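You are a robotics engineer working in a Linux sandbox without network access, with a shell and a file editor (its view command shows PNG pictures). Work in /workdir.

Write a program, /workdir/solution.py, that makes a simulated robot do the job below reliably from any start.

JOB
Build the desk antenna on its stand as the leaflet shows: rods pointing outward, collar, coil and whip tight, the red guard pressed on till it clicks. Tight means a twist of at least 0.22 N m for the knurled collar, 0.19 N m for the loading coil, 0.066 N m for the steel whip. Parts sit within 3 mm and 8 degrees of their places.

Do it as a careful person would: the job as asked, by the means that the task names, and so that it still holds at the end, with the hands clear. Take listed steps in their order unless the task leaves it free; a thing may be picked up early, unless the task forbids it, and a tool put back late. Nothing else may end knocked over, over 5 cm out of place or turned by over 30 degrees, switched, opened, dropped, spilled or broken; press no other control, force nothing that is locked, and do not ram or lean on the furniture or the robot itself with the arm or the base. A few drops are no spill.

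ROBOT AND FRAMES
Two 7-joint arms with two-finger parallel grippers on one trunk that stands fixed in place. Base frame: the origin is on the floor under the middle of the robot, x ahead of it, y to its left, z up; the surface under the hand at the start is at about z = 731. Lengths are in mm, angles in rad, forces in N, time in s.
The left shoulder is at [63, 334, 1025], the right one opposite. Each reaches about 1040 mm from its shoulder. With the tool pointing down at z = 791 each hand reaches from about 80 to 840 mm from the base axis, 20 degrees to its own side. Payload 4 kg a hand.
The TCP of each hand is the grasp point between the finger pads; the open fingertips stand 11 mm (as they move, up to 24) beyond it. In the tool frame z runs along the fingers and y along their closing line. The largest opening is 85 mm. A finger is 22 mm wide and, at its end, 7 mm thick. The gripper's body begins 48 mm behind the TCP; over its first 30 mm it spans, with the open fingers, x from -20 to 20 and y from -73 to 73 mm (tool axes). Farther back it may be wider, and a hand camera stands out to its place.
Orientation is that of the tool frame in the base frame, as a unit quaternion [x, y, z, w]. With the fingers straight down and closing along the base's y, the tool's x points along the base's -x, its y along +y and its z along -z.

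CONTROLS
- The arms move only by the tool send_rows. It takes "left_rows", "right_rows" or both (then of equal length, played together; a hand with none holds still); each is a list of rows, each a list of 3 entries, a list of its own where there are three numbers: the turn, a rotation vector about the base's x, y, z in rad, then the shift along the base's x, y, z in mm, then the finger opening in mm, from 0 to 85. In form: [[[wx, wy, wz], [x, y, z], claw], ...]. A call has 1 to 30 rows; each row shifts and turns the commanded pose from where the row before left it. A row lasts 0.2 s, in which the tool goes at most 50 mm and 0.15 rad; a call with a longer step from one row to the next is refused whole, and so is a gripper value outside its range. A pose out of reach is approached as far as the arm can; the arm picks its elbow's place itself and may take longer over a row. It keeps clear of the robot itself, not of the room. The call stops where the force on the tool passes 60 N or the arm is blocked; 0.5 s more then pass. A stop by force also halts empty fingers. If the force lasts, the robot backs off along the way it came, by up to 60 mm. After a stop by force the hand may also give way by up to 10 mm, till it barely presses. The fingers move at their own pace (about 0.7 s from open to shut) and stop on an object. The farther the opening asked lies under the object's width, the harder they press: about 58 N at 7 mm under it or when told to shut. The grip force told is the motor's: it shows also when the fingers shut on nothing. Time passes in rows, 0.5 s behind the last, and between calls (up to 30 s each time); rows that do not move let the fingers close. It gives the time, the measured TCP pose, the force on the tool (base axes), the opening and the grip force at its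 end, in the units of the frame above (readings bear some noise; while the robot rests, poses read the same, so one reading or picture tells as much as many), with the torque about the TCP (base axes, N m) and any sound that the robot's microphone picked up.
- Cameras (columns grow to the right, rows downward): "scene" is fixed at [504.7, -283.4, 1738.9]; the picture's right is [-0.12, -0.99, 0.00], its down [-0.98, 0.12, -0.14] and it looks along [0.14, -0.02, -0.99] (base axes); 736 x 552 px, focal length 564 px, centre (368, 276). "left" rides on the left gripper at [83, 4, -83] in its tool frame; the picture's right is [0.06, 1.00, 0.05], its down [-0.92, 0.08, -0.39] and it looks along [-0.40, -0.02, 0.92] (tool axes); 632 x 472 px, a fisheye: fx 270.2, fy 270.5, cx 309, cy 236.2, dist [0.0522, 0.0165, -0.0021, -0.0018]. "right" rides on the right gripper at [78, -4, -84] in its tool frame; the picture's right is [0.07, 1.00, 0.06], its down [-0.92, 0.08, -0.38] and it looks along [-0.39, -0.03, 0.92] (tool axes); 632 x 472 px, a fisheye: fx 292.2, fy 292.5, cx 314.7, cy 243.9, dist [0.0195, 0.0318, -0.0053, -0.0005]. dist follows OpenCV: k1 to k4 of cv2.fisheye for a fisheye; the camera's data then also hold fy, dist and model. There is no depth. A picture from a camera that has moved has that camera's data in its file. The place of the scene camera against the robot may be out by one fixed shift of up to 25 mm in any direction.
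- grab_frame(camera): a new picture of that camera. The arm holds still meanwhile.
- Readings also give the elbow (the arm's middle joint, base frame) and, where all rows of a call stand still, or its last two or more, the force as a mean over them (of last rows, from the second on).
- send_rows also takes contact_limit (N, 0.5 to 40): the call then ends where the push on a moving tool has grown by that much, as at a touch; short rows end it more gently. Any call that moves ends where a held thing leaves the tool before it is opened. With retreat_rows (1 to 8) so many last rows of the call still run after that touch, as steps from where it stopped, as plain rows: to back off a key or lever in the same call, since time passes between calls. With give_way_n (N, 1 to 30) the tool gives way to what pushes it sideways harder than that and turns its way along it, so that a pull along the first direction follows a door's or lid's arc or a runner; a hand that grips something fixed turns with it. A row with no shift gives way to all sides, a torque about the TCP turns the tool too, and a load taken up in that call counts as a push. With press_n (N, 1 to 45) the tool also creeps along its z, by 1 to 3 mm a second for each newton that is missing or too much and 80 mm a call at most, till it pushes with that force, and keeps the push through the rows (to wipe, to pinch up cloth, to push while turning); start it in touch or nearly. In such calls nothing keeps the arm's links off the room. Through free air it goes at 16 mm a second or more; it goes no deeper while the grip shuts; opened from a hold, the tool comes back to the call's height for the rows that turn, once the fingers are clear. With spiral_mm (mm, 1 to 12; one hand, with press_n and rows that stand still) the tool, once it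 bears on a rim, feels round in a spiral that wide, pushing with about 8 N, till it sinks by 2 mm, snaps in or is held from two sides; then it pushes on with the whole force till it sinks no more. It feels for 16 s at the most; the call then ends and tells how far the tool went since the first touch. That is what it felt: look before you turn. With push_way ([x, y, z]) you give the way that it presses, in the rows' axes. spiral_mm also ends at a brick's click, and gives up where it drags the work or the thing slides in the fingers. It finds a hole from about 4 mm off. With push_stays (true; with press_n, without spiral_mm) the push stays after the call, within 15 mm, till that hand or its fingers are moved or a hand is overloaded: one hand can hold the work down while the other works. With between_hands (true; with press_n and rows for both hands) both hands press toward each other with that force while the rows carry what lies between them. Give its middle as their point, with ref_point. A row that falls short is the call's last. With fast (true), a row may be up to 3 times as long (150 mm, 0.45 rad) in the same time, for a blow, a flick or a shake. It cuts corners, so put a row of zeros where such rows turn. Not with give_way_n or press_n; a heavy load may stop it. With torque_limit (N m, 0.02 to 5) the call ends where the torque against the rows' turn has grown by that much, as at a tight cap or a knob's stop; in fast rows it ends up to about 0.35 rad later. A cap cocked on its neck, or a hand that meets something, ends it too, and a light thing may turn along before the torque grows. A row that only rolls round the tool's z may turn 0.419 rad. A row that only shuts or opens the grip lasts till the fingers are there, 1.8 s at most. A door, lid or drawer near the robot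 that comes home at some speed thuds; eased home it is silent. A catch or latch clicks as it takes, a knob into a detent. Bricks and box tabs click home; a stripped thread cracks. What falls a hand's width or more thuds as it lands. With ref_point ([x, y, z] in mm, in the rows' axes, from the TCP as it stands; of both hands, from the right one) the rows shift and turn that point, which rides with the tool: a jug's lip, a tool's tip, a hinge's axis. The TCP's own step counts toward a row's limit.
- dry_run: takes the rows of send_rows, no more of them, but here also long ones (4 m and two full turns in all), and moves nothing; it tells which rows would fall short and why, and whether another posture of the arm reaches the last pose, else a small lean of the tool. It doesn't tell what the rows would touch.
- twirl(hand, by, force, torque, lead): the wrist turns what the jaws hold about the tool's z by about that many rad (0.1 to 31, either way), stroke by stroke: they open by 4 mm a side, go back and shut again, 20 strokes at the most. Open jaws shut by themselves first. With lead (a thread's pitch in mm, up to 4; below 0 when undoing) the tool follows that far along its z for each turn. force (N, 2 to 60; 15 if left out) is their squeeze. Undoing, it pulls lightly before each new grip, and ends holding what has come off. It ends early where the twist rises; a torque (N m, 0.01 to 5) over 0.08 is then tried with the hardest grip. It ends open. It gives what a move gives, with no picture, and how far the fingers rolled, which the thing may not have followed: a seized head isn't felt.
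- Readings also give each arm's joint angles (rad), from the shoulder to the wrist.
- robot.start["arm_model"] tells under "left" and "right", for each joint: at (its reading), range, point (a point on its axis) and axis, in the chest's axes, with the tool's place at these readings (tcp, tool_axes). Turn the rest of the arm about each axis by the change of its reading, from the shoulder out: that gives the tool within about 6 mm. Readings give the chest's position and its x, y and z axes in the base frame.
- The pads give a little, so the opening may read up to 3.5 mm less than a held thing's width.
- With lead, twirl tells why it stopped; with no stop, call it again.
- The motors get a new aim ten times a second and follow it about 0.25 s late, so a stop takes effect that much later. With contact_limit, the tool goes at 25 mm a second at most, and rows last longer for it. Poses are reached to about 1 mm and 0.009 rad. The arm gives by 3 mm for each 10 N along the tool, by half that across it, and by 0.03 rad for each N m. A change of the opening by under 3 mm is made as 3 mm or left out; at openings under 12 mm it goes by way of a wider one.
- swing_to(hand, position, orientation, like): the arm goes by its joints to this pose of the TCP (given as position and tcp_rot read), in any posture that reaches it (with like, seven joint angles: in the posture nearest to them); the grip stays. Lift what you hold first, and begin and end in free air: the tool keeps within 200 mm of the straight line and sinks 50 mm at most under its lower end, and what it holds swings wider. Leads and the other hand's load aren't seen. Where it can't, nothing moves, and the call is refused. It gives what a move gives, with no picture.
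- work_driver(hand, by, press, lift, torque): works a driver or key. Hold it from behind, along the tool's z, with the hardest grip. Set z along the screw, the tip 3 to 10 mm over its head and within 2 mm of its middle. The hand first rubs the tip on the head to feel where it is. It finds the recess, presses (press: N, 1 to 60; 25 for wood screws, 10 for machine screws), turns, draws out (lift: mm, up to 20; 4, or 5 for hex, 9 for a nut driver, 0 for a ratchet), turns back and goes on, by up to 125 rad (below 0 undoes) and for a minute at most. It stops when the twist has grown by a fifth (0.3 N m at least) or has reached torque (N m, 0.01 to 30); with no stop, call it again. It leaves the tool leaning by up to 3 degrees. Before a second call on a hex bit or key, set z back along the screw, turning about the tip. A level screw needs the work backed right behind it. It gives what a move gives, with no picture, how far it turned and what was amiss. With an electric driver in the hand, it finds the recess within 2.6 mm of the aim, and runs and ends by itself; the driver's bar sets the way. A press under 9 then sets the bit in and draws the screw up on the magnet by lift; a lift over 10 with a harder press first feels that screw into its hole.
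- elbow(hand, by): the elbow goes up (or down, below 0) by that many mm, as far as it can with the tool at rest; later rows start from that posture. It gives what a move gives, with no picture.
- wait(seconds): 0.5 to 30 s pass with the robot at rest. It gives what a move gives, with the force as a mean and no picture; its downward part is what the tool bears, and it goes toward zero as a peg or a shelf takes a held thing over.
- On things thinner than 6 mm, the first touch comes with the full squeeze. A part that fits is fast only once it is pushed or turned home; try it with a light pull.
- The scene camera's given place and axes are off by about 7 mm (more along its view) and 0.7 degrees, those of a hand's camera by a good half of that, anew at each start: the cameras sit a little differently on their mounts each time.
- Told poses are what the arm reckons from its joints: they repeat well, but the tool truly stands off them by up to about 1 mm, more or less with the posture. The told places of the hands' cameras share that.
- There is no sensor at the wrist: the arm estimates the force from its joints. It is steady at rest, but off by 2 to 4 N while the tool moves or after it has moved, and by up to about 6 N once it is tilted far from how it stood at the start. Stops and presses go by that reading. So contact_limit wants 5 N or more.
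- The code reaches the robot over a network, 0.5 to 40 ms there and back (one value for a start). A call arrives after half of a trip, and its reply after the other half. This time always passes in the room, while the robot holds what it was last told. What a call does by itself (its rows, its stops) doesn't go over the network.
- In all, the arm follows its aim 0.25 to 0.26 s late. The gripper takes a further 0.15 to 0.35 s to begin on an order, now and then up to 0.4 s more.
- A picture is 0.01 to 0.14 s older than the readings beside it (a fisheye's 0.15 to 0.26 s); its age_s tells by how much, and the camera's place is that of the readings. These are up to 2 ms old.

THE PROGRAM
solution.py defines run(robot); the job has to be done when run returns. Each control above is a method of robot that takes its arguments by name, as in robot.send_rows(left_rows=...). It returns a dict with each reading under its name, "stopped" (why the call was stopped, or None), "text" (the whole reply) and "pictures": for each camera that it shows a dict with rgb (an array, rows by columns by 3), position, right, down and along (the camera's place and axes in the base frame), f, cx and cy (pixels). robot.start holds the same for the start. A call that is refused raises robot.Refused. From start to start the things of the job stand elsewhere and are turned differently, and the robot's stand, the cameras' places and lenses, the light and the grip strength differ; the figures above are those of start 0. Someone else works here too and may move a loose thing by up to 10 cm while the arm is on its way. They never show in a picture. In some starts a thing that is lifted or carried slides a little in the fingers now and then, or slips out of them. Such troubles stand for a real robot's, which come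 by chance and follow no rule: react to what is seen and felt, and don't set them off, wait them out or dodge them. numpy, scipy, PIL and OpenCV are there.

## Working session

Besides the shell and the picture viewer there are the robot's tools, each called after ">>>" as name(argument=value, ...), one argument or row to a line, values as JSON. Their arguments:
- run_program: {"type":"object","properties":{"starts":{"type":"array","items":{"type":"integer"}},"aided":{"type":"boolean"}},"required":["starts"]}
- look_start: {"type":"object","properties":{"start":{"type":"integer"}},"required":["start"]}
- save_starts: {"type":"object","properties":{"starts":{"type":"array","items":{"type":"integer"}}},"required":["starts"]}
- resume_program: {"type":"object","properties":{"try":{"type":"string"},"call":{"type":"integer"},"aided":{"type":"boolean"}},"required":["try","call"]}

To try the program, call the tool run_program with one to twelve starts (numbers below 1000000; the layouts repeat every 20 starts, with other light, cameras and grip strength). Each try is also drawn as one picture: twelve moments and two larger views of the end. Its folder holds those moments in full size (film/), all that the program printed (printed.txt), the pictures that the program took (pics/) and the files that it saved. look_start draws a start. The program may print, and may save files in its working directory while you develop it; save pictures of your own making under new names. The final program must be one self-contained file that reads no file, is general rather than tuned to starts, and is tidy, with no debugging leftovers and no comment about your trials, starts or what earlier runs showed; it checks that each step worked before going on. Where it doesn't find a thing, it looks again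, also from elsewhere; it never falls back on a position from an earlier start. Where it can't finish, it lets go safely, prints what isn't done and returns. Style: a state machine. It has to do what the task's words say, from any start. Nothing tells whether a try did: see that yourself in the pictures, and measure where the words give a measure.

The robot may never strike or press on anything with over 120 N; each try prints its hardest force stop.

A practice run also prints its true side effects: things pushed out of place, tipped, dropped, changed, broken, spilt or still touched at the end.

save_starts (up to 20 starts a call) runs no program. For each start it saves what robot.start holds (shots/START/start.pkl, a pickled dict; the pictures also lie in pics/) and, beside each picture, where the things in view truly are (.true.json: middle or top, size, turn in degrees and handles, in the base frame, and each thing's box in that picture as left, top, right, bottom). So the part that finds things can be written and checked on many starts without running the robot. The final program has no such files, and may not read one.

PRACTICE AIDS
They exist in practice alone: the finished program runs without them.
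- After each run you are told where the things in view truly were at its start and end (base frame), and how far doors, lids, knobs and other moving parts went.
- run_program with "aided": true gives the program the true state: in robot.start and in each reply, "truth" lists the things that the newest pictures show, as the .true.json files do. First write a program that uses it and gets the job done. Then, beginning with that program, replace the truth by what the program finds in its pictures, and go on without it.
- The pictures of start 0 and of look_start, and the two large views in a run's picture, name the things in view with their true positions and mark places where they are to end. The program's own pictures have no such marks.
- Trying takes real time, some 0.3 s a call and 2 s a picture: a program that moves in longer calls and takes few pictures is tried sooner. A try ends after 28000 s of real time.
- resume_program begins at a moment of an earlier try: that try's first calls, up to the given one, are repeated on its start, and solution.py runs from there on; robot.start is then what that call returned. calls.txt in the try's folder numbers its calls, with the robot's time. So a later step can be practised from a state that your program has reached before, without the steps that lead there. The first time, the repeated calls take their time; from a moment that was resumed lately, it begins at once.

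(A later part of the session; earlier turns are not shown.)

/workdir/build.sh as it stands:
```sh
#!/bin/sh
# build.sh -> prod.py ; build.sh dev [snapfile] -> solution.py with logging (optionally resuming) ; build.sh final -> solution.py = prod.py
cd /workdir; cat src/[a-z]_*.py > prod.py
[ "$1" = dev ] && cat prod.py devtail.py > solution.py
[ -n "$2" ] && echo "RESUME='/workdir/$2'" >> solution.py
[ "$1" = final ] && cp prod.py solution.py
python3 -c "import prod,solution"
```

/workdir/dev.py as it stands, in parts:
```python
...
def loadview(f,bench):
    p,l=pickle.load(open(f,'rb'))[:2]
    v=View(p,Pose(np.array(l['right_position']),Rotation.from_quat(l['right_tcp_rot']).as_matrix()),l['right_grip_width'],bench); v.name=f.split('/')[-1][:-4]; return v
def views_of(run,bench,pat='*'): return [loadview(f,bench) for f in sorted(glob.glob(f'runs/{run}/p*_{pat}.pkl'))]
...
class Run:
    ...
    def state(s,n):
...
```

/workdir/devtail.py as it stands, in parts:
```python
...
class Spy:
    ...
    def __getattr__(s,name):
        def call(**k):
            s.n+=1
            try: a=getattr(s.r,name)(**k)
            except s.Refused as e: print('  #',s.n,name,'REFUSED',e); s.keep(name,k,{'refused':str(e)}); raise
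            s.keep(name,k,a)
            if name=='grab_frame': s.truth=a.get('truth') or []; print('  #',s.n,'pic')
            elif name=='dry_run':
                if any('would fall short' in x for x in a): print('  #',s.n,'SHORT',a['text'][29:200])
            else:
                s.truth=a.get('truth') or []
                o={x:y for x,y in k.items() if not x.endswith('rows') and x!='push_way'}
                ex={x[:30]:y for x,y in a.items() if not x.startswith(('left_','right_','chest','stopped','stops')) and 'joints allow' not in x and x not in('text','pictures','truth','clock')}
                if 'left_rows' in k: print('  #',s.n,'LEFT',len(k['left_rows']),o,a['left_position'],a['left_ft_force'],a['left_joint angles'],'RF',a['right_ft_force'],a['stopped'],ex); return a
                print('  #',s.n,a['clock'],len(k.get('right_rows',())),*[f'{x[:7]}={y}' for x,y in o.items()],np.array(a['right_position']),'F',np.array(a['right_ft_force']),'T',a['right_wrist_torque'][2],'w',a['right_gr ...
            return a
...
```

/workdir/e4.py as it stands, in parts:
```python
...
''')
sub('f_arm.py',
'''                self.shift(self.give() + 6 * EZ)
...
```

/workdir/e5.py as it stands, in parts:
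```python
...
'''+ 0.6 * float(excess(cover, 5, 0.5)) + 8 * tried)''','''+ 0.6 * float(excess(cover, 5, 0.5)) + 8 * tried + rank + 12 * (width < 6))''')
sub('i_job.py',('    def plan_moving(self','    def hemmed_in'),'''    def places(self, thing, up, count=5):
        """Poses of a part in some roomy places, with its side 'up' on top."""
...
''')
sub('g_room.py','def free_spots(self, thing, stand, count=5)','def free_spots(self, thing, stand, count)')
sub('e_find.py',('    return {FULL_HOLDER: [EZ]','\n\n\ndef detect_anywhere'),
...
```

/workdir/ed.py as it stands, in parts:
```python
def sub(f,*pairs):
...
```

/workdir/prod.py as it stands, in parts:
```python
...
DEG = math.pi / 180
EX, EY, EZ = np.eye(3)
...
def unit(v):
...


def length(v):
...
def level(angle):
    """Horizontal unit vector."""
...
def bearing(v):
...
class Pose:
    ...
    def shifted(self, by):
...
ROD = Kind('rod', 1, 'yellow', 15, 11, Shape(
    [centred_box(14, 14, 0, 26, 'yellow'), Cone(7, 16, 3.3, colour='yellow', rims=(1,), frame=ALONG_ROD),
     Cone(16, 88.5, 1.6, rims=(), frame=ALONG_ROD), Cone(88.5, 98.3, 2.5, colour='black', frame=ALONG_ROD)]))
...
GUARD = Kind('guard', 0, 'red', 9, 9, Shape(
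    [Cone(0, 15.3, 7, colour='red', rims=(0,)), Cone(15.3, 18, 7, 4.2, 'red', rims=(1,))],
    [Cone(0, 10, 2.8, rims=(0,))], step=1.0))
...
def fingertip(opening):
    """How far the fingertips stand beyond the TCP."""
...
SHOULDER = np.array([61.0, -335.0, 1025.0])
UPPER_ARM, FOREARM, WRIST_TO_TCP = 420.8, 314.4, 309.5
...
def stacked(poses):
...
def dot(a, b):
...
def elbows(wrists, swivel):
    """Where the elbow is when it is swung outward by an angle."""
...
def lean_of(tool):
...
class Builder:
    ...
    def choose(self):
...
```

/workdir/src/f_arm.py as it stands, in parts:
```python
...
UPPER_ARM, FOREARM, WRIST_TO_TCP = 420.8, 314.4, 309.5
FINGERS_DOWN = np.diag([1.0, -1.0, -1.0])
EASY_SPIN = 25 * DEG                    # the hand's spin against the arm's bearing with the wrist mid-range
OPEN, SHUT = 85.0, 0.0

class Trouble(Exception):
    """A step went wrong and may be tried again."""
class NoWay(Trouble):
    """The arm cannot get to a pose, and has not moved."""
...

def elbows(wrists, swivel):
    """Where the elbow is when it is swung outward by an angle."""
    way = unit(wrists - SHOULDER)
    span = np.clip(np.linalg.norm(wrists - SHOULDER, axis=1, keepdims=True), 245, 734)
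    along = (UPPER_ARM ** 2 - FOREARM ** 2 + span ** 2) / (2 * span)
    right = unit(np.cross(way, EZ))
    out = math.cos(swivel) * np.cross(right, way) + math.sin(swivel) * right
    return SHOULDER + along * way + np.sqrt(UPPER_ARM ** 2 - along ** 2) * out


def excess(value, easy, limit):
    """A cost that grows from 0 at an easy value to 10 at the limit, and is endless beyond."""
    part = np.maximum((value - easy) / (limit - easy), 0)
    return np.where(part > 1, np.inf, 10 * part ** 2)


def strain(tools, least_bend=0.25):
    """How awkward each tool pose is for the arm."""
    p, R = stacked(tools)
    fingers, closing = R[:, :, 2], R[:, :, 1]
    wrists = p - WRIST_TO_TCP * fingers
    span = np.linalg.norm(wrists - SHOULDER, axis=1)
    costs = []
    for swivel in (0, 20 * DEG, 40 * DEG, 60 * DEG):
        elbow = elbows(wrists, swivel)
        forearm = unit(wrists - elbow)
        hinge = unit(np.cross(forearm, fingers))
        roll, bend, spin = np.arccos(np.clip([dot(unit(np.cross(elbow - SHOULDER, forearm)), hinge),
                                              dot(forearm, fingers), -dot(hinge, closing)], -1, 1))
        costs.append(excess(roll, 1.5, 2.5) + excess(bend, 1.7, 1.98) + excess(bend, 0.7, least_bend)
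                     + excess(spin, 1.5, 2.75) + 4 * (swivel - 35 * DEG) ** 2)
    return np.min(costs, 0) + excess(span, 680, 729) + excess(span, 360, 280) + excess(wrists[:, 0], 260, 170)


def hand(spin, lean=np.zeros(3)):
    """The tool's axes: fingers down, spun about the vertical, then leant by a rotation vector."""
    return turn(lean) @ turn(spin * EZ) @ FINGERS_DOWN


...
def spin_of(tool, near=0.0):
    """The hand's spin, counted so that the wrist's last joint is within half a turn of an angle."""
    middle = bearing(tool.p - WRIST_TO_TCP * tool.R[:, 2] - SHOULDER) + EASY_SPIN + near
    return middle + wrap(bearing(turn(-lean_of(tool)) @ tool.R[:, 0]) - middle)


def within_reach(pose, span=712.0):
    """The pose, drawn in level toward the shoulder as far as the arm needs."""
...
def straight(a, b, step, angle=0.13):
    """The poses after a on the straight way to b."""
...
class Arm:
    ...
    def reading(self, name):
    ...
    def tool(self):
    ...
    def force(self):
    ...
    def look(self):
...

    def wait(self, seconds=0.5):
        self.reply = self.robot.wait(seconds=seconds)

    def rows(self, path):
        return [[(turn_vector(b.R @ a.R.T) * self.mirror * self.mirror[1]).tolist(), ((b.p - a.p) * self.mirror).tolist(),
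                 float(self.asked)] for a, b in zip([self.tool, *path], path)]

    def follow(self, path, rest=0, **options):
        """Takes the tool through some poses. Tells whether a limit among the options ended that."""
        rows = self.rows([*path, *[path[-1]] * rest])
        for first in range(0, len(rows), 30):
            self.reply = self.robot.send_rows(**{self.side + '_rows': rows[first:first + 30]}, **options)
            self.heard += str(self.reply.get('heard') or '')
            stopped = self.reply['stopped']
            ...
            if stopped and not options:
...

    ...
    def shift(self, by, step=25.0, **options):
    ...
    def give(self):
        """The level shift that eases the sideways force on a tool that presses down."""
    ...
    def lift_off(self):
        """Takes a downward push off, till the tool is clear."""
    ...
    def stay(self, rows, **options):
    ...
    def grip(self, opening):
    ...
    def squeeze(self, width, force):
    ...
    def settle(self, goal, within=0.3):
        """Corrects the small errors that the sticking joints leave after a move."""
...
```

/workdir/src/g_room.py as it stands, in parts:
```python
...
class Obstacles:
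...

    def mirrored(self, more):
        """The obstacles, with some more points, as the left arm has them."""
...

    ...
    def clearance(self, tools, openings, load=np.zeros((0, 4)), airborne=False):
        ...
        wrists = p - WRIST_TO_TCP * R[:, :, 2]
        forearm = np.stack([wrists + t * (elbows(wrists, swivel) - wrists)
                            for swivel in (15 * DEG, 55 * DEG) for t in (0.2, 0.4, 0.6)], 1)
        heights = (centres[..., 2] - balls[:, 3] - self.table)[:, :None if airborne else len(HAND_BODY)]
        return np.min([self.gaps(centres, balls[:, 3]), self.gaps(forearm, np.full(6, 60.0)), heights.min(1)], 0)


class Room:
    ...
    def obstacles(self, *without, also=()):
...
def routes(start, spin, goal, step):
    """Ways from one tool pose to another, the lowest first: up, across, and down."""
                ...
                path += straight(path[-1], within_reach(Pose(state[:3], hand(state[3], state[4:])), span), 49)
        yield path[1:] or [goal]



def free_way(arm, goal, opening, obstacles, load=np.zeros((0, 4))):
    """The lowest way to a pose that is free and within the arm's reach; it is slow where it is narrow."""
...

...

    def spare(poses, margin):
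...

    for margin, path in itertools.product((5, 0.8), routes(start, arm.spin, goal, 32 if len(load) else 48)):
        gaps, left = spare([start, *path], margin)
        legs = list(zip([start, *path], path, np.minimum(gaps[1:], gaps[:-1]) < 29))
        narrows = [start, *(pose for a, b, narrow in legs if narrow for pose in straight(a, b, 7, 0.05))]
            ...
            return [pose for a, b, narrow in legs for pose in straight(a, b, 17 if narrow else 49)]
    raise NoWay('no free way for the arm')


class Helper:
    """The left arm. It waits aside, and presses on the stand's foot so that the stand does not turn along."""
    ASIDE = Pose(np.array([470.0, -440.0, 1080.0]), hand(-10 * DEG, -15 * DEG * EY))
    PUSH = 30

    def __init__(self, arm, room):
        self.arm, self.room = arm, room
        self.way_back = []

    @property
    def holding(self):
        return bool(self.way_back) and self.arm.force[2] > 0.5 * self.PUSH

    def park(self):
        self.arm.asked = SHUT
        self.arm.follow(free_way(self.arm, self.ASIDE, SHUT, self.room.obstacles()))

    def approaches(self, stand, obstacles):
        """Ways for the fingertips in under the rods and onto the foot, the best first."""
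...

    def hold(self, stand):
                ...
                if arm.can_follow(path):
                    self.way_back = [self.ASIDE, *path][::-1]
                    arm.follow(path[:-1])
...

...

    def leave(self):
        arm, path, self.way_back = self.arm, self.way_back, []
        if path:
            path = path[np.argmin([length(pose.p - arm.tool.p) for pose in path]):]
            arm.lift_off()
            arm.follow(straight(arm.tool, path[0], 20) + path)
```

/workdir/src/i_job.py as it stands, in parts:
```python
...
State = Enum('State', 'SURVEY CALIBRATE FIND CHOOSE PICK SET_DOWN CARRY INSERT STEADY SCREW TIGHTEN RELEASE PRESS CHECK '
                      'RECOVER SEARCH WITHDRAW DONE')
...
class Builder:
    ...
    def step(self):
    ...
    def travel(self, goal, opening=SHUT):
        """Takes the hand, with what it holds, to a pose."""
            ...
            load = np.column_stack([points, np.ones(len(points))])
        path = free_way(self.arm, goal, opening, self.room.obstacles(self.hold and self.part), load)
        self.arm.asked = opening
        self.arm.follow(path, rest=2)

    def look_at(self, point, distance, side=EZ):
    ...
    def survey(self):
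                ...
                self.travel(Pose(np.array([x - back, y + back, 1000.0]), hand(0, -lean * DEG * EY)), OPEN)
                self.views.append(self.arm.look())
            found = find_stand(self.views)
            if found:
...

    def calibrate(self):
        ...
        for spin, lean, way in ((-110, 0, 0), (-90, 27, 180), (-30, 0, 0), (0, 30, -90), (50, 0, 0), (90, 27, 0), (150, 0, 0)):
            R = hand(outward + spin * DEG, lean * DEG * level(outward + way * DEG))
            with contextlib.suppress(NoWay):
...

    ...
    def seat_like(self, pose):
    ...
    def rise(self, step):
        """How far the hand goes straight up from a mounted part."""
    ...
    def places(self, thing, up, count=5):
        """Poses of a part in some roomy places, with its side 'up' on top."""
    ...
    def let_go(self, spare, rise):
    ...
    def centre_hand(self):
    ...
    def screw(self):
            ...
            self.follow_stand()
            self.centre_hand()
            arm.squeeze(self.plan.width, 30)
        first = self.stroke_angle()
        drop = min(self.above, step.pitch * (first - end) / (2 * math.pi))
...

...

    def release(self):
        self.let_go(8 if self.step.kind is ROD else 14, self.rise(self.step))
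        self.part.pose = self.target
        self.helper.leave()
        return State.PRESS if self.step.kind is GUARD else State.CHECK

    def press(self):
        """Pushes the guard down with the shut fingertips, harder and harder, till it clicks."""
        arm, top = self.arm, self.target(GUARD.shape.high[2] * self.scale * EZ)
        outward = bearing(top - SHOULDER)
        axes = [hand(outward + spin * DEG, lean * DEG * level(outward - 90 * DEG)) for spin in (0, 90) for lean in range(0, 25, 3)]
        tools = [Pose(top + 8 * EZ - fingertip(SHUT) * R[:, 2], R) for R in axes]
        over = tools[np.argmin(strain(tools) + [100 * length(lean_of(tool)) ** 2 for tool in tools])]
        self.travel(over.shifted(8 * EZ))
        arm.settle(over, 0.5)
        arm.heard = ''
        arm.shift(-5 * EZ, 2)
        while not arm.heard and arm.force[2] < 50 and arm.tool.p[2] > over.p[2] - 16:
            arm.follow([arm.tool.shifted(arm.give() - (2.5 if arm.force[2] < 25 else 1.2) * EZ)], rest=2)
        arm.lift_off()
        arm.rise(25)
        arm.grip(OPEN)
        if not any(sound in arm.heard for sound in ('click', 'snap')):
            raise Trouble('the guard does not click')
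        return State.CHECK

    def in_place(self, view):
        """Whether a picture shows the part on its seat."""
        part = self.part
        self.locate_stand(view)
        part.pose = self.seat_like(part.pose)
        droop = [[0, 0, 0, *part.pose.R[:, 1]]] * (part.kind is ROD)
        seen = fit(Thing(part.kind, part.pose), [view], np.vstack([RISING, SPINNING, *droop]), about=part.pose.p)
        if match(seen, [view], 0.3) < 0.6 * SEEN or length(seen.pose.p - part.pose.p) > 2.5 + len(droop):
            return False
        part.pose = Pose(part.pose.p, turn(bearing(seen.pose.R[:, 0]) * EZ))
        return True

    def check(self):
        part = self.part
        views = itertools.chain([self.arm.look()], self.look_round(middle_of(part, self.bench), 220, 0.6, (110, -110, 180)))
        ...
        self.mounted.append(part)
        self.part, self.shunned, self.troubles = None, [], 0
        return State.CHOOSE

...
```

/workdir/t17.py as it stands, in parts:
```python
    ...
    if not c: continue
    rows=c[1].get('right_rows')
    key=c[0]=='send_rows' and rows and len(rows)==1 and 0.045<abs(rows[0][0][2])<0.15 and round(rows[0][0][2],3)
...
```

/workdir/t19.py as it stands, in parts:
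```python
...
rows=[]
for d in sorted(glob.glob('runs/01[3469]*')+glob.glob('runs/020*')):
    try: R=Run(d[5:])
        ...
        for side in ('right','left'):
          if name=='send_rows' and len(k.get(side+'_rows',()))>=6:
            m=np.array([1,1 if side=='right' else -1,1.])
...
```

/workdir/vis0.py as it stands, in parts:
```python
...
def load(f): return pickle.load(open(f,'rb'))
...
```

```bash
cd /workdir && python3 - <<'E'
from dev import *
R=Run('020_start3')
seen=0
for n,(name,k,a) in enumerate(R.calls):
    if name=='dry_run' and (n in (429,438) or (n>905 and seen<2 and any('short' in x for x in a))):
        print(n,[x for x in a],a['text'][:700]); seen+=n>905
for j in R.calls[0][2]['arm_model']['right']['joints'] if 'joints' in R.calls[0][2]['arm_model']['right'] else R.calls[0][2]['arm_model']['right'].items(): print(j)
A=np.load('v/sw.npy'); B=A[(A[:,0]==0)&(A[:,3]>0)]
import cv2
im=np.full((420,1260,3),255,np.uint8)
for i,(x,lo,hi) in enumerate(((B[:,2],-3,3),(B[:,4],-3.2,3.2),(B[:,3],0,2.2))):
    cv2.line(im,(i*420,280),(i*420+410,280),(200,200,200)); cv2.line(im,(i*420+205,0),(i*420+205,420),(200,200,200))
    for a,b in zip(x,B[:,1]): cv2.circle(im,(int(i*420+410*(a-lo)/(hi-lo)),int(280-2.5*b)),1,(0,0,0),-1)
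cv2.imwrite('v/sw.png',im)
X=np.column_stack([B[:,2],B[:,4],B[:,6],np.ones(len(B))]); c=np.linalg.lstsq(X,B[:,1],rcond=None)[0]; print(c,np.std(X@c-B[:,1]),np.std(B[:,1]))
print([(t,(B[:,3]<t).sum()) for t in (.1,.2,.3,.4,.5,.6)])
print(B[B[:,3]<.3][:,1:])
E
```

```text
429 ['stopped', 'text', 'every row is in reach', 'truth', 'pictures'] every row is in reach
438 ['stopped', 'text', 'every row is in reach', 'truth', 'pictures'] every row is in reach
912 ['stopped', 'text', 'right hand would fall short', 'truth', 'pictures'] right hand would fall short: row 9 (row 9: the arm would meet the other arm; short by 37.0 mm and 0.0 rad; no clear posture reaches the last pose from here; it does with the tool turned by [0.227, 0.035, 0.122] rad about the base axes)
913 ['stopped', 'text', 'right hand would fall short', 'truth', 'pictures'] right hand would fall short: row 10, 11 (row 10: the arm would meet the other arm; short by 4.0 mm and 0.0 rad; no clear posture reaches the last pose from here; it does with the tool turned by [0.227, 0.035, 0.122] rad about the base axes)
('at', [0.62745, 0.47595, 1.24931, 1.5427, -0.45344, 1.44915, -2.49792])
('range', [[-3.05433, 3.05433], [-2.19911, 2.19911], [-3.05433, 3.05433], [0.03491, 2.53073], [-3.05433, 3.05433], [-2.04204, 2.04204], [-3.05433, 3.05433]])
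('point', [[60.0, -330.0, -128.4], [63.2, -334.4, 0.0], [144.9, -282.9, 187.0], [226.1, -221.6, 371.2], [394.9, -340.8, 343.5], [479.1, -403.8, 330.8], [479.5, -403.8, 163.4]])
('axis', [[0.0, 0.0, 1.0], [-0.5871, 0.8095, 0.0], [-0.3708, -0.269, -0.8889], [0.4972, 0.7509, -0.4346], [-0.7945, 0.5953, 0.1197], [0.5997, 0.8003, 0.0002], [-0.0015, 0.0008, 1.0]])
('slides', [False, False, False, False, False, False, False])
('tcp', [479.7, -403.9, 21.3])
('tool_axes', [[-1.0, -0.0006, -0.0015], [-0.0006, 1.0, -0.0008], [0.0015, -0.0008, -1.0]])
[33.74  3.62 -0.21  2.78] 13.178539698153516 20.859906087077952
[(0.1, np.int64(1)), (0.2, np.int64(5)), (0.3, np.int64(16)), (0.4, np.int64(44)), (0.5, np.int64(95)), (0.6, np.int64(150))]
[[   0.26   -0.07    0.14    0.09  264.75    2.56    0.37    0.14    0.38    0.71    1.05   13.     34.  ]
 [  -0.16   -0.06    0.29    0.06  411.73    7.76    0.44    0.29    0.45    0.74    1.06   13.     34.  ]
 [   0.8    -0.02    0.22    0.04  258.97  -12.31    0.41    0.22    0.41    0.72    1.05   13.     34.  ]
 [  -0.57   -0.1     0.25    0.14  258.83   -6.4     0.42    0.25    0.42    0.72    1.05   14.     34.  ]
 [   0.26   -0.08    0.14    0.1   265.08    2.41    0.38    0.14    0.37    0.71    1.05   14.     34.  ]
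 [   0.16   -0.04    0.29    0.06  411.4     7.76    0.44    0.29    0.45    0.74    1.06   14.     34.  ]
 [  -3.62    0.41    0.25   -0.75  540.45   21.12    0.27    0.29    0.52    0.78    1.05   14.     83.  ]
 [  -6.58   -0.15    0.22   -0.05  522.43   10.83    0.31    0.24    0.45    0.72    1.     14.     66.  ]
 [   0.66    0.03    0.22   -0.01  259.02  -11.68    0.4     0.22    0.41    0.73    1.06   14.     34.  ]
 [  25.33    0.17    0.28   -0.41  404.25  -14.84    0.76    0.46    0.27    0.41    0.71   19.    249.  ]
 [   0.67    0.01    0.22    0.01  258.81  -12.18    0.4     0.22    0.41    0.72    1.05   19.     36.  ]
 [   0.21   -0.06    0.3     0.07  413.75    7.36    0.45    0.3     0.45    0.74    1.05   20.     36.  ]
 [  -3.97    0.03    0.3    -0.2   467.6    10.67    0.38    0.31    0.51    0.8     1.1    20.    409.  ]
 [   7.22    1.77    0.12    1.38  412.09   32.88    0.3     0.03    0.35    0.67    0.99   20.    430.  ]
 [ -12.77    2.33    0.      0.36  430.91  -56.87    0.1     0.22    0.54    0.86    1.17   20.   1261.  ]
 [  -6.36    2.36    0.15    0.36  428.88  -56.83    0.14    0.26    0.55    0.86    1.15   20.   1263.  ]]
```

View /workdir/v/sw.png

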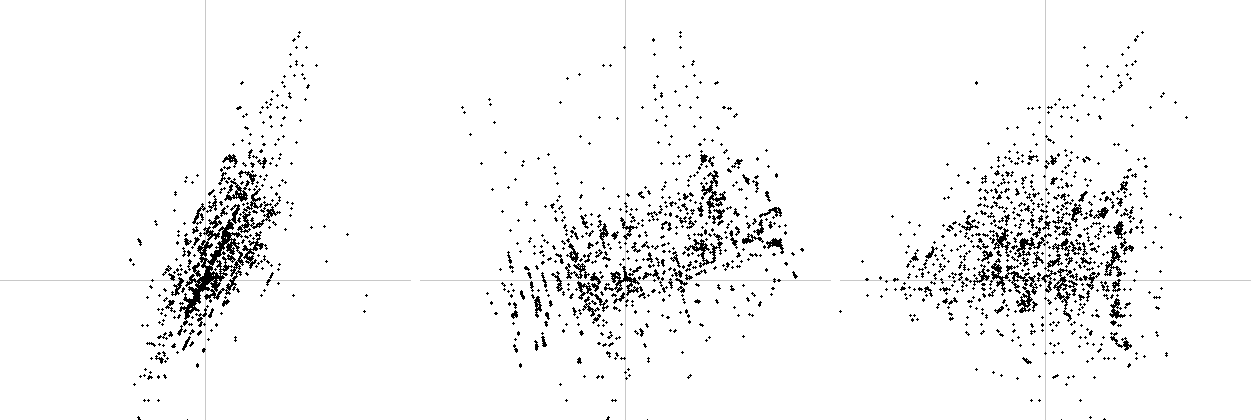

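```bash
cd /workdir
cat > t20.py <<'E'
from dev import *
from scipy.optimize import minimize
P=[];Q=[];SW=[]
for d in sorted(glob.glob('runs/01[3469]*')+glob.glob('runs/020*')):
    try: R=Run(d[5:])
    except Exception as e: continue
    for c in R.calls:
        if not c: continue
        name,k,a=c
        if name=='send_rows' and len(k.get('right_rows',()))>=6 and 'right_position' in a and a['right_joint angles'][5]>0.15 and abs(a['right_joint angles'][4])<2.2:
            T=Pose(np.array(a['right_position']),Rotation.from_quat(a['right_tcp_rot']).as_matrix())
            if P and length(P[-1].p-T.p)<3: continue
            w=T.p-WRIST_TO_TCP*T.R[:,2]; e=np.array(a['right_elbow']); way=unit(w-SHOULDER); right=unit(np.cross(way,EZ)); up=np.cross(right,way)
            SW.append(math.atan2((e-SHOULDER)@right,(e-SHOULDER)@up)/DEG); P.append(T); Q.append(a['right_joint angles'])
Q=np.array(Q);SW=np.array(SW); p,R=stacked(P); fingers,closing=R[:,:,2],R[:,:,1]; wr=p-WRIST_TO_TCP*fingers
S=np.arange(-80,111,5.); J=[]
for s in S:
    e=elbows(wr,s*DEG); u=unit(e-SHOULDER); f=unit(wr-e); h2=unit(np.cross(EZ,u)); h4=unit(np.cross(u,f)); h6=unit(np.cross(f,fingers))
    J.append(np.arccos(np.clip([h2[:,1],u[:,2],dot(h2,h4),dot(u,f),dot(h4,h6),dot(f,fingers),-dot(h6,closing)],-1,1)))
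J=np.array(J)
i=np.abs(S[:,None]-SW).argmin(0); print('fk',np.median(np.abs(J[i,:,np.arange(len(i))]-np.abs(Q)),0))
def pred(w,soft=30):
    c=np.einsum('j,sjn->sn',w,J**2); e=np.exp(-soft*(c-c.min(0))); return (e*S[:,None]).sum(0)/e.sum(0)
def rep(w):
    s=pred(w); i=np.abs(S[:,None]-s).argmin(0); E=J[i,:,np.arange(len(i))]-np.abs(Q)
    print(w,np.percentile(np.abs(s-SW),[50,90,99]),np.percentile(np.abs(E[:,4:]),[50,90,99],axis=0).ravel())
rep(np.ones(7))
r=minimize(lambda w:np.mean(np.abs(pred(np.array([w[0],w[1],w[2],0,1,w[3],w[4]]))-SW)),np.ones(5),method='Nelder-Mead'); w=r.x
rep(np.array([w[0],w[1],w[2],0,1,w[3],w[4]])); rep(np.array([1,2,1,0,1,2,1.])); print(len(P))
E
python3 t20.py
```

```text
fk [0.01 0.01 0.03 0.01 0.02 0.01 0.02]
[1. 1. 1. 1. 1. 1. 1.] [ 9.76 28.09 71.49] [0.14 0.02 0.11 0.5  0.15 0.39 1.03 0.64 0.89]
[ 1.35 -0.14  2.5   0.    1.   -0.52  1.91] [ 8.89 26.32 68.79] [0.13 0.02 0.1  0.45 0.13 0.41 0.99 0.6  0.86]
[1. 2. 1. 0. 1. 2. 1.] [10.66 29.93 70.5 ] [0.15 0.02 0.12 0.52 0.15 0.39 1.07 0.64 0.88]
1829
```

```bash
cd /workdir && cat ed.py && cat > e6.py <<'E'
from ed import sub
sub('f_arm.py',
"EASY_SPIN = 25 * DEG                    # the hand's spin against the arm's bearing with the wrist mid-range\n", "",
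('def elbows(', 'def excess('), '''def postures(tools):
    """The arm at each tool pose, with the elbow swung to many places.

    Gives the elbows, the sizes of the seven joint angles, and how unlikely each posture is:
    the arm keeps its joints near their middles.
    """
    p, R = stacked(tools)
    wrists = p - WRIST_TO_TCP * R[:, :, 2] - SHOULDER
    span = np.clip(np.linalg.norm(wrists, axis=1, keepdims=True), 245, 734)
    along = (UPPER_ARM ** 2 - FOREARM ** 2 + span ** 2) / (2 * span)
    right, swings = unit(np.cross(wrists, EZ)), np.arange(-60, 91, 15).reshape(-1, 1, 1) * DEG
    out = np.cos(swings) * np.cross(right, unit(wrists)) + np.sin(swings) * right
    elbows = along * unit(wrists) + np.sqrt(UPPER_ARM ** 2 - along ** 2) * out
    link, hinge, cosines = EZ, EY, []
    for following in (unit(elbows), unit(wrists - elbows), R[:, :, 2]):
        across = unit(np.cross(link, following))
        cosines += [dot(hinge, across), dot(link, following)]
        link, hinge = following, across
    joints = np.arccos(np.clip([*cosines, -dot(hinge, R[:, :, 1])], -1, 1))
    effort = (joints ** 2).sum(0)
    return SHOULDER + elbows, joints, effort - effort.min(0)


def least_bend(joints, unlikely):
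    """How nearly straight the wrist may be. It may flip over when it passes through there."""
    return np.where(unlikely < 0.8, joints[5], np.inf).min(0)


''',
('def strain(', 'def hand('), '''def strain(tools, straightest=0.22):
    """How awkward each tool pose is for the arm."""
    p, R = stacked(tools)
    wrists = p - WRIST_TO_TCP * R[:, :, 2]
    span = np.linalg.norm(wrists - SHOULDER, axis=1)
    _, joints, unlikely = postures(tools)
    roll, bend, spin = joints[4:]
    costs = excess(roll, 1.1, 2.5) + excess(bend, 1.7, 1.98) + excess(spin, 1.5, 2.75) + unlikely
    return (costs.min(0) + excess(least_bend(joints, unlikely), 0.6, straightest)
            + excess(span, 680, 729) + excess(span, 360, 280) + excess(wrists[:, 0], 260, 170))


''',
" + EASY_SPIN + near", " + near",
'''    @property
    def width(self):''', '''    @property
    def flipped(self):
        roll, bend = self.reading('joint angles')[4:6]
        return abs(roll) > math.pi / 2 and bend < 0

    @property
    def width(self):''',
('    def wait(', '    def rows('), '''    def unflip(self):
        """Swings a flipped wrist back, at a pose high over the bench."""
        axes = hand(0, -55 * DEG * EY) * np.outer(self.mirror, self.mirror)
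        for like in (self.reading('joint angles'), [0, 0, 0, 1.7, 0, 0.5, 0]):
            with contextlib.suppress(self.robot.Refused):
                self.reply = self.robot.swing_to(hand=self.side, position=(self.mirror * [620, -400, 1200]).tolist(),
                                                 orientation=Rotation.from_matrix(axes).as_quat().tolist(), like=list(like))

''',
'''        rows = self.rows([*path, *[path[-1]] * rest])
''', '''        path = [pose for a, b in zip([self.tool, *path], path) for pose in straight(a, b, 49.5, 0.148)]
        rows = self.rows([*path, *[path[-1]] * rest])
''')
sub('g_room.py',
('        forearm = np.stack(', '        heights = (centres'), '''        elbows, _, unlikely = postures(tools)
        swings = np.clip(unlikely.argmin(0) + [[-1], [2]], 0, len(elbows) - 1)
        forearm = np.stack([wrists + t * (elbow - wrists) for elbow in elbows[swings, range(len(p))] for t in (0.2, 0.4, 0.6)], 1)
''',
"        yield path[1:] or [goal]\n\n\n\n", "        yield path[1:] or [goal]\n\n\n",
('    for margin, path in itertools.product(', '        legs = list('), '''    for margin, bend, path in itertools.product((5, 0.8), (0.25, 0), routes(start, arm.spin, goal, 32 if len(load) else 48)):
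        bends = least_bend(*postures([start, *path])[1:])
        if bends.min() < min(bend, 0.8 * bends[0], 0.8 * bends[-1]):
            continue
        gaps, left = spare([start, *path], margin)
''',
'''    raise NoWay('no free way for the arm')
''', '''    raise NoWay('no free way for the arm')


def move(arm, goal, opening, obstacles, load=np.zeros((0, 4))):
    """Takes an arm to a pose on a free way, and once more if it comes there with its wrist flipped."""
    def go(pose):
        path = free_way(arm, pose, opening, obstacles, load)
        arm.asked = opening
        arm.follow(path, rest=2)

    go(goal)
    if arm.flipped:
        with contextlib.suppress(NoWay):
            go(within_reach(Pose(np.array([*goal.p[:2], obstacles.table + 400]), goal.R)))
            arm.unflip()
        go(goal)
''',
('    def park(self):', '    def approaches('), '''    def park(self):
        move(self.arm, self.ASIDE, SHUT, self.room.obstacles().mirrored())

''',
"def mirrored(self, more):", "def mirrored(self, more=np.zeros((0, 3))):",
"self.way_back = [self.ASIDE, *path][::-1]", "self.way_back = [arm.tool, *path][::-1]",
('    def leave(self):', 'ZZZ'), '''    def leave(self):
        arm, path = self.arm, self.way_back
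        if path:
            arm.lift_off()
            arm.follow(path[np.argmin([length(pose.p - arm.tool.p) for pose in path]):])
            self.way_back = []
            with contextlib.suppress(NoWay):
                self.park()
''')
sub('i_job.py',
'''        path = free_way(self.arm, goal, opening, self.room.obstacles(self.hold and self.part), load)
        self.arm.asked = opening
        self.arm.follow(path, rest=2)
''', '''        move(self.arm, goal, opening, self.room.obstacles(self.hold and self.part), load)
''',
('            R = hand(outward + spin * DEG, lean * DEG * level(outward + way', '                self.views.append(self.arm.look())\n        calibrate'),
'''            axes = [hand(outward + spin * DEG, share * lean * DEG * level(outward + way * DEG)) for share in (1, 0.6, -1, 0)]
            tools = [within_reach(Pose(above - 120 * R[:, 2] * [1, 1, 0], R), 690) for R in axes]
            with contextlib.suppress(NoWay):
                self.travel(tools[np.isfinite(strain(tools)).argmax()])
''',
'''            self.centre_hand()
            arm.squeeze(self.plan.width, 30)
''', '''            self.centre_hand()
        arm.squeeze(self.plan.width, 30)
''',
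('    def release(self):', '    def in_place('), '''    def release(self):
        if self.hold:
            self.let_go(8 if self.step.kind is ROD else 14, self.rise(self.step))
        self.part.pose = self.target
        self.helper.leave()
        return State.PRESS if self.step.kind is GUARD else State.CHECK

    @property
    def clicked(self):
        return any(sound in self.arm.heard for sound in ('click', 'snap'))

    def press(self):
        """Pushes on the middle of the guard with an edge of the shut fingertips, harder and harder, till it clicks."""
        arm, top = self.arm, self.seat_like(self.target)(GUARD.shape.high[2] * self.scale * EZ)
        outward = bearing(top - SHOULDER)
        aim = top + 8 * EZ + min(self.troubles, 1.2) * level(outward + 2.4 * self.troubles)
        leans = np.arange(5, 27, 3) * DEG
        axes = [hand(outward, lean * level(outward - 90 * DEG)) for lean in leans]
        tools = [Pose(aim - R @ [-11, 0, fingertip(SHUT)], R) for R in axes]
        over = tools[np.argmin(strain(tools) + 100 * leans ** 2)]
        self.travel(over.shifted(8 * EZ))
        arm.settle(over, 0.5)
        way = -5 * EZ
        try:
            arm.shift(way, 2)
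            while not self.clicked and arm.force[2] < 22 and arm.tool.p[2] > over.p[2] - 16:
                way = way + arm.give() - 2.5 * EZ
                arm.follow([arm.tool.shifted(arm.give() - 2.5 * EZ)], rest=2)
            for push in (28, 34, 40, 45, 45):
                if not self.clicked and arm.force[2] > 15:
                    arm.stay(8, press_n=push, push_way=unit(way).tolist())
        finally:
            arm.lift_off()
            arm.rise(25)
            arm.grip(OPEN)
        if not self.clicked:
            raise Trouble('the guard does not click')
        return State.CHECK

''',
"        self.part, self.shunned, self.troubles = None, [], 0\n", "        self.part, self.shunned, self.troubles, self.arm.heard = None, [], 0, ''\n",
'''        self.helper.leave()
        if self.hold and arm.width > 2:
''', '''        self.helper.leave()
        if self.failed is State.PRESS and self.clicked:
            return State.CHECK
        if self.failed in (State.RELEASE, State.PRESS) and self.troubles % 3:
            return self.failed
        if self.hold and arm.width > 2:
''')
E
cp -r src src_020 && python3 e6.py && ./build.sh && tail -14 src/g_room.py && grep -n 'elbows(\|EASY_SPIN' src/* t1[48].py dev*.py
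```

```text
def sub(f,*pairs):
    f='/workdir/src/'+f if '/' not in f else f; s=open(f).read()
    for a,b in zip(pairs[::2],pairs[1::2]):
        if isinstance(a,tuple):
            assert s.count(a[0])==1,(s.count(a[0]),a[0]); i=s.index(a[0]); j=s.index(a[1],i+1) if a[1] else len(s); s=s[:i]+b+s[j:]
        else:
            assert s.count(a)==1,(s.count(a),a); s=s.replace(a,b)
    open(f,'w').write(s)Traceback (most recent call last):
  File "/workdir/e6.py", line 68, in <module>
    sub('g_room.py',
    ~~~^^^^^^^^^^^^^
    ('        forearm = np.stack(', '        heights = (centres'), '''        elbows, _, unlikely = postures(tools)
    ^^^^^^^^^^^^^^^^^^^^^^^^^^^^^^^^^^^^^^^^^^^^^^^^^^^^^^^^^^^^^^^^^^^^^^^^^^^^^^^^^^^^^^^^^^^^^^^^^^^^^^^^^^^^^^^
    ...<41 lines>...
                    self.park()
                    ^^^^^^^^^^^
    ''')
    ^^^^
  File "/workdir/ed.py", line 5, in sub
    assert s.count(a[0])==1,(s.count(a[0]),a[0]); i=s.index(a[0]); j=s.index(a[1],i+1) if a[1] else len(s); s=s[:i]+b+s[j:]
                                                                     ~~~~~~~^^^^^^^^^^
ValueError: substring not found
```

```bash
cd /workdir && cp src_020/* src/ && sed -i "s/'ZZZ'/''/" e6.py && python3 e6.py && ./build.sh && grep -n 'elbows(\|EASY_SPIN' src/* t1[48].py dev*.py; tail -22 dev.py; cat t14.py; ls runs/020_start3/snap | sort -n | awk -F_ '$1>400 && $1<480' | tr '\n' ' '
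```

```text
        s.calls=[None]*s.off+s.calls
        g=[i for i,c in enumerate(s.calls) if c and c[0]=='grab_frame']; fs=sorted(glob.glob(s.dir+'/pics/*_right.png'),key=lambda f:int(f.split('/')[-1].split('_')[0]))
        s.pics=dict(zip(g,fs[len(fs)-len(g):]))
    def state(s,n):
        fs=sorted(glob.glob(s.dir+'/snap/*.pkl'),key=lambda f:(int(f.split('/')[-1].split('_')[0]),os.path.getmtime(f))); f=[f for f in fs if int(f.split('/')[-1].split('_')[0])<=n][-1]
        class U(pickle.Unpickler):
            def persistent_load(u,i): return globals()[i]
        d,things,asked=U(open(f,'rb')).load()
        class R: start=[c for c in s.calls[:n+1] if c and 'right_position' in c[2]][-1][2]
        R.dry_run=lambda *a,**k:{}
        B=Builder(R()); vars(B.bench).update(vars(d.pop('bench'))); vars(B).update(d); B.room.things=things; B.arm.asked=asked
        z=np.load(s.dir+'/snap/room.npz'); B.room.clutter,B.room.bare=z['c'],z['b']; return B
    def view(s,n,bench):
        p=dict(s.calls[n][2]['pictures']['right']); p['rgb']=cv2.imread(s.pics[n])[...,::-1]
        l=[c for c in s.calls[:n+1] if c and 'right_position' in c[2]][-1][2]
        return View(p,Pose(np.array(l['right_position']),Rotation.from_quat(l['right_tcp_rot']).as_matrix()),l['right_grip_width'],bench)
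    def truth(s,n): return s.calls[n][2].get('truth') or []
def whole(v,things=(),k=1.0):
    im=np.clip(v.rgb,0,255).astype(np.uint8); im=cv2.resize(im,None,fx=k,fy=k,interpolation=cv2.INTER_AREA)
    for t in things:
        for u in v.edges(t)[1]: cv2.circle(im,(int(u[0]*16*k),int(u[1]*16*k)),8,(0,255,0),-1,cv2.LINE_AA,4)
    return im
from dev import *
for n in (1,2,3,4,5,7,9,10):
    R=Run(f'014_start{n}')
    first=min(int(os.path.basename(f).split('_')[0]) for f in glob.glob(R.dir+'/snap/*_pick.pkl'))
    B=R.state(first); B.unsure=[]; B.mounted=[]; B.shunned=[]; B.put_aside=[]
    t=time.time(); s=B.choose(); print(n,s,B.part.kind.name,B.mounting,round(B.plan.cost,1),'t',round(time.time()-t,1),'stand',B.stand.pose.p,[(x.kind.name,int(length(middle_of(x,B.bench)-B.stand.pose.p))) for x in B.loose if length(middle_of(x,B.bench)-B.stand.pose.p)<150])
    # helper with antenna built
    hub=B.seats(STEPS[1])[0]
    ant=[Thing(SLEEVE,B.seats(STEPS[0])[0]),Thing(HUB,hub),*(Thing(ROD,p) for p in B.sockets(hub)),Thing(DISC,B.seats(STEPS[6])[0])]
    B.room.things=[x for x in B.room.things if x.kind not in (SLEEVE,HUB,ROD,DISC,COLLAR)]+ant
    H=B.helper
    other_hand = [B.stand.pose.p + radius * Cone.ring(radius, 10) + (height + 120 * B.scale) * EZ for radius, height in ((35, 0), (55, 35), (80, 65), (110, 100), (110, 130), (110, 170))]
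    post=[x for x in B.room.things if x.kind in (STAND,SLEEVE)]
    ob=B.room.obstacles(*post).mirrored(np.vstack(other_hand))
    t=time.time(); A=H.approaches(B.stand,ob); print('   approaches',len(A),round(time.time()-t,1))
    for a in A[:2]: print('    ',a[-1].p,'z',a[-1].R[:,2],'x',a[-1].R[:,0],'strain',strain([a[0],a[-1]],-0.5),'gap',ob.clearance(a,SHUT).min().round(1))
405_carry.pkl 408_insert.pkl 409_release.pkl 411_check.pkl 412_choose.pkl 412_pick.pkl 421_set_down.pkl 428_choose.pkl 428_pick.pkl 437_set_down.pkl 447_choose.pkl 447_pick.pkl 456_carry.pkl 464_insert.pkl 465_steady.pkl 474_screw.pkl 476_tighten.pkl 
```

```bash
cd /workdir && grep '^= choose' runs/020_start3/log.txt | head -22 | cut -c1-100 | tail -7; cat > t21.py <<'E'
from dev import *
R=Run('020_start3')
def tool(n): a=R.calls[n][2]; return Pose(np.array(a['right_position']),Rotation.from_quat(a['right_tcp_rot']).as_matrix())
for n in (407,409,423,430,433,437,439): 
    if 'right_position' in R.calls[n][2]: print(n,R.calls[n][2]['right_joint angles'],least_bend(*postures([tool(n)])[1:]),strain([tool(n)]))
for n in (412,428,447):
    B=R.state(n); B.shunned=[]; t=time.time(); B.choose(); p=B.plan
    print(n,B.part.kind.name,B.mounting,round(p.cost,1),length(lean_of(B.part.pose*p.hold))/DEG,length(lean_of(p.targets[0]*p.hold))/DEG,p.targets[0].R[2],strain([B.part.pose*p.hold]),round(time.time()-t,1))
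E
python3 t21.py & python3 t14.py | cut -c1-170; wait
```

```text
= choose whip [ 653.9 -251.5  909.4] mount=True cost 7.0 lean 15>15 open+16
= choose whip [ 297.6 -502.8  740. ] mount=False cost 3.8 lean 18>15 open+16
= choose whip [ 297.2 -503.3  742.2] mount=False cost 5.6 lean 35>35 open+16
= choose whip [ 311.  -709.3  742.4] mount=True cost 2.2 lean 33>35 open+16
= choose whip [ 328.2 -889.8  753.6] mount=False cost 9.6 lean 33>65 open+16
= choose whip [  345.5 -1065.4   741.5] mount=True cost 5.1 lean 42>35 open+16
= choose whip [  353.3 -1153.5   739.2] mount=True cost 13.4 lean 46>35 open+16
407 [0.278, 0.485, 0.15, 1.747, 0.035, 0.4, -0.192] [0.41] [2.47]
409 [0.272, 0.543, 0.147, 1.791, 0.031, 0.297, -0.195] [0.31] [5.84]
423 [0.529, 0.728, -0.035, 1.709, 0.073, 0.443, -0.096] [0.45] [1.64]
430 [0.433, 0.661, -0.178, 1.984, 1.773, 0.119, 1.377] [0.03] [inf]
433 [0.269, 0.813, -0.421, 1.991, 2.091, 0.323, 1.145] [0.3] [10.72]
437 [0.454, 0.661, -0.155, 1.979, 1.712, 0.112, 1.435] [0.03] [inf]
439 [-0.049, 1.005, 0.176, 1.787, 2.058, -1.335, -0.281] [0.78] [0.33]
412 coil False 3.4 14.999999999852008 14.999999999852008 [1. 0. 0.] [0.] 12.8
428 coil False 12.8 39.999999999847766 49.99999999993473 [0. 0. 1.] [8.98] 0.4
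447 coil True 0.0 0.0 0.0 [0. 0. 1.] [0.] 0.9
1 State.PICK sleeve True 1.8 t 14.6 stand [ 686.68 -423.59  741.87] []
   approaches 10 1.1
     [630.88 397.65 791.95] z [ 0.86  0.38 -0.34] x [0.07 0.58 0.81] strain [1.77 1.86] gap 17.2
     [639.06 389.42 793.61] z [ 0.75  0.43 -0.5 ] x [ 0.65 -0.62  0.43] strain [2.55 1.58] gap 11.2
2 State.PICK sleeve True 2.2 t 10.6 stand [ 496.56 -318.48  730.05] [('coil', 127)]
   approaches 2 1.2
     [527.99 275.59 778.85] z [-0.43  0.75 -0.5 ] x [0.62 0.65 0.43] strain [4.97 5.43] gap 11.1
     [512.78 267.84 778.85] z [-0.35  0.79 -0.5 ] x [-0.89 -0.12  0.43] strain [5.76 5.78] gap 3.7
3 State.PICK sleeve True 1.9 t 6.1 stand [ 658.33 -254.43  743.33] []
   approaches 6 2.1
     [641.86 203.24 792.46] z [ 0.35  0.79 -0.5 ] x [ 0.89 -0.12  0.43] strain [5.46 5.73] gap 10.5
     [609.14 232.7  792.46] z [ 0.75  0.43 -0.5 ] x [-0.22  0.88  0.43] strain [8.21 8.88] gap 11.4
4 State.PICK rod False 12.0 t 14.0 stand [ 739.62 -297.2   728.58] [('rod', 89), ('rod', 147), ('guard', 148)]
   approaches 10 1.9
     [681.9  283.91 777.42] z [ 0.92  0.2  -0.34] x [0.19 0.55 0.81] strain [1.21 0.63] gap 12.8
     [686.09 279.69 779.08] z [ 0.79  0.35 -0.5 ] x [-0.12  0.89  0.43] strain [5.21 4.1 ] gap 12.8
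5 State.PICK sleeve True 1.9 t 24.9 stand [ 674.16 -458.83  740.26] [('coil', 142)]
   approaches 4 0.8
     [657.8  405.26 787.38] z [ 0.29  0.89 -0.34] x [-0.38  0.44  0.81] strain [6.49 3.24] gap 14.2
     [647.41 412.95 789.04] z [ 0.35  0.79 -0.5 ] x [-0.69  0.58  0.43] strain [6.42 2.97] gap 11.0
7 State.PICK rod False 0.0 t 16.8 stand [ 734.   -236.19  745.55] [('rod', 106), ('insulator', 116)]
   approaches 4 1.9
     [678.51 243.03 792.62] z [ 0.93 -0.1  -0.34] x [ 0.24 -0.53  0.81] strain [3.85 5.69] gap 14.1
     [712.65 187.66 794.27] z [ 0.43  0.75 -0.5 ] x [ 0.88 -0.22  0.43] strain [5.49 5.18] gap 9.3
9 State.PICK rod False 0.0 t 2.6 stand [ 462.77 -426.81  736.53] [('rod', 113)]
   approaches 8 0.9
     [475.54 371.49 784.06] z [-0.2   0.92 -0.34] x [-0.55  0.19  0.81] strain [0.57 0.91] gap 14.6
     [479.55 375.61 785.72] z [-0.18  0.85 -0.5 ] x [0.8  0.42 0.43] strain [0.09 0.09] gap 11.5
10 State.PICK sleeve True 1.9 t 24.3 stand [ 463.31 -380.    738.21] [('hub', 128), ('sleeve', 101), ('guard', 123)]
   approaches 9 1.0
     [468.39 322.15 786.44] z [-0.1   0.93 -0.34] x [0.47 0.35 0.81] strain [1.32 1.49] gap 15.3
     [462.32 321.93 786.44] z [ 0.    0.94 -0.34] x [0.5  0.3  0.81] strain [3.97 4.4 ] gap 12.2
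```

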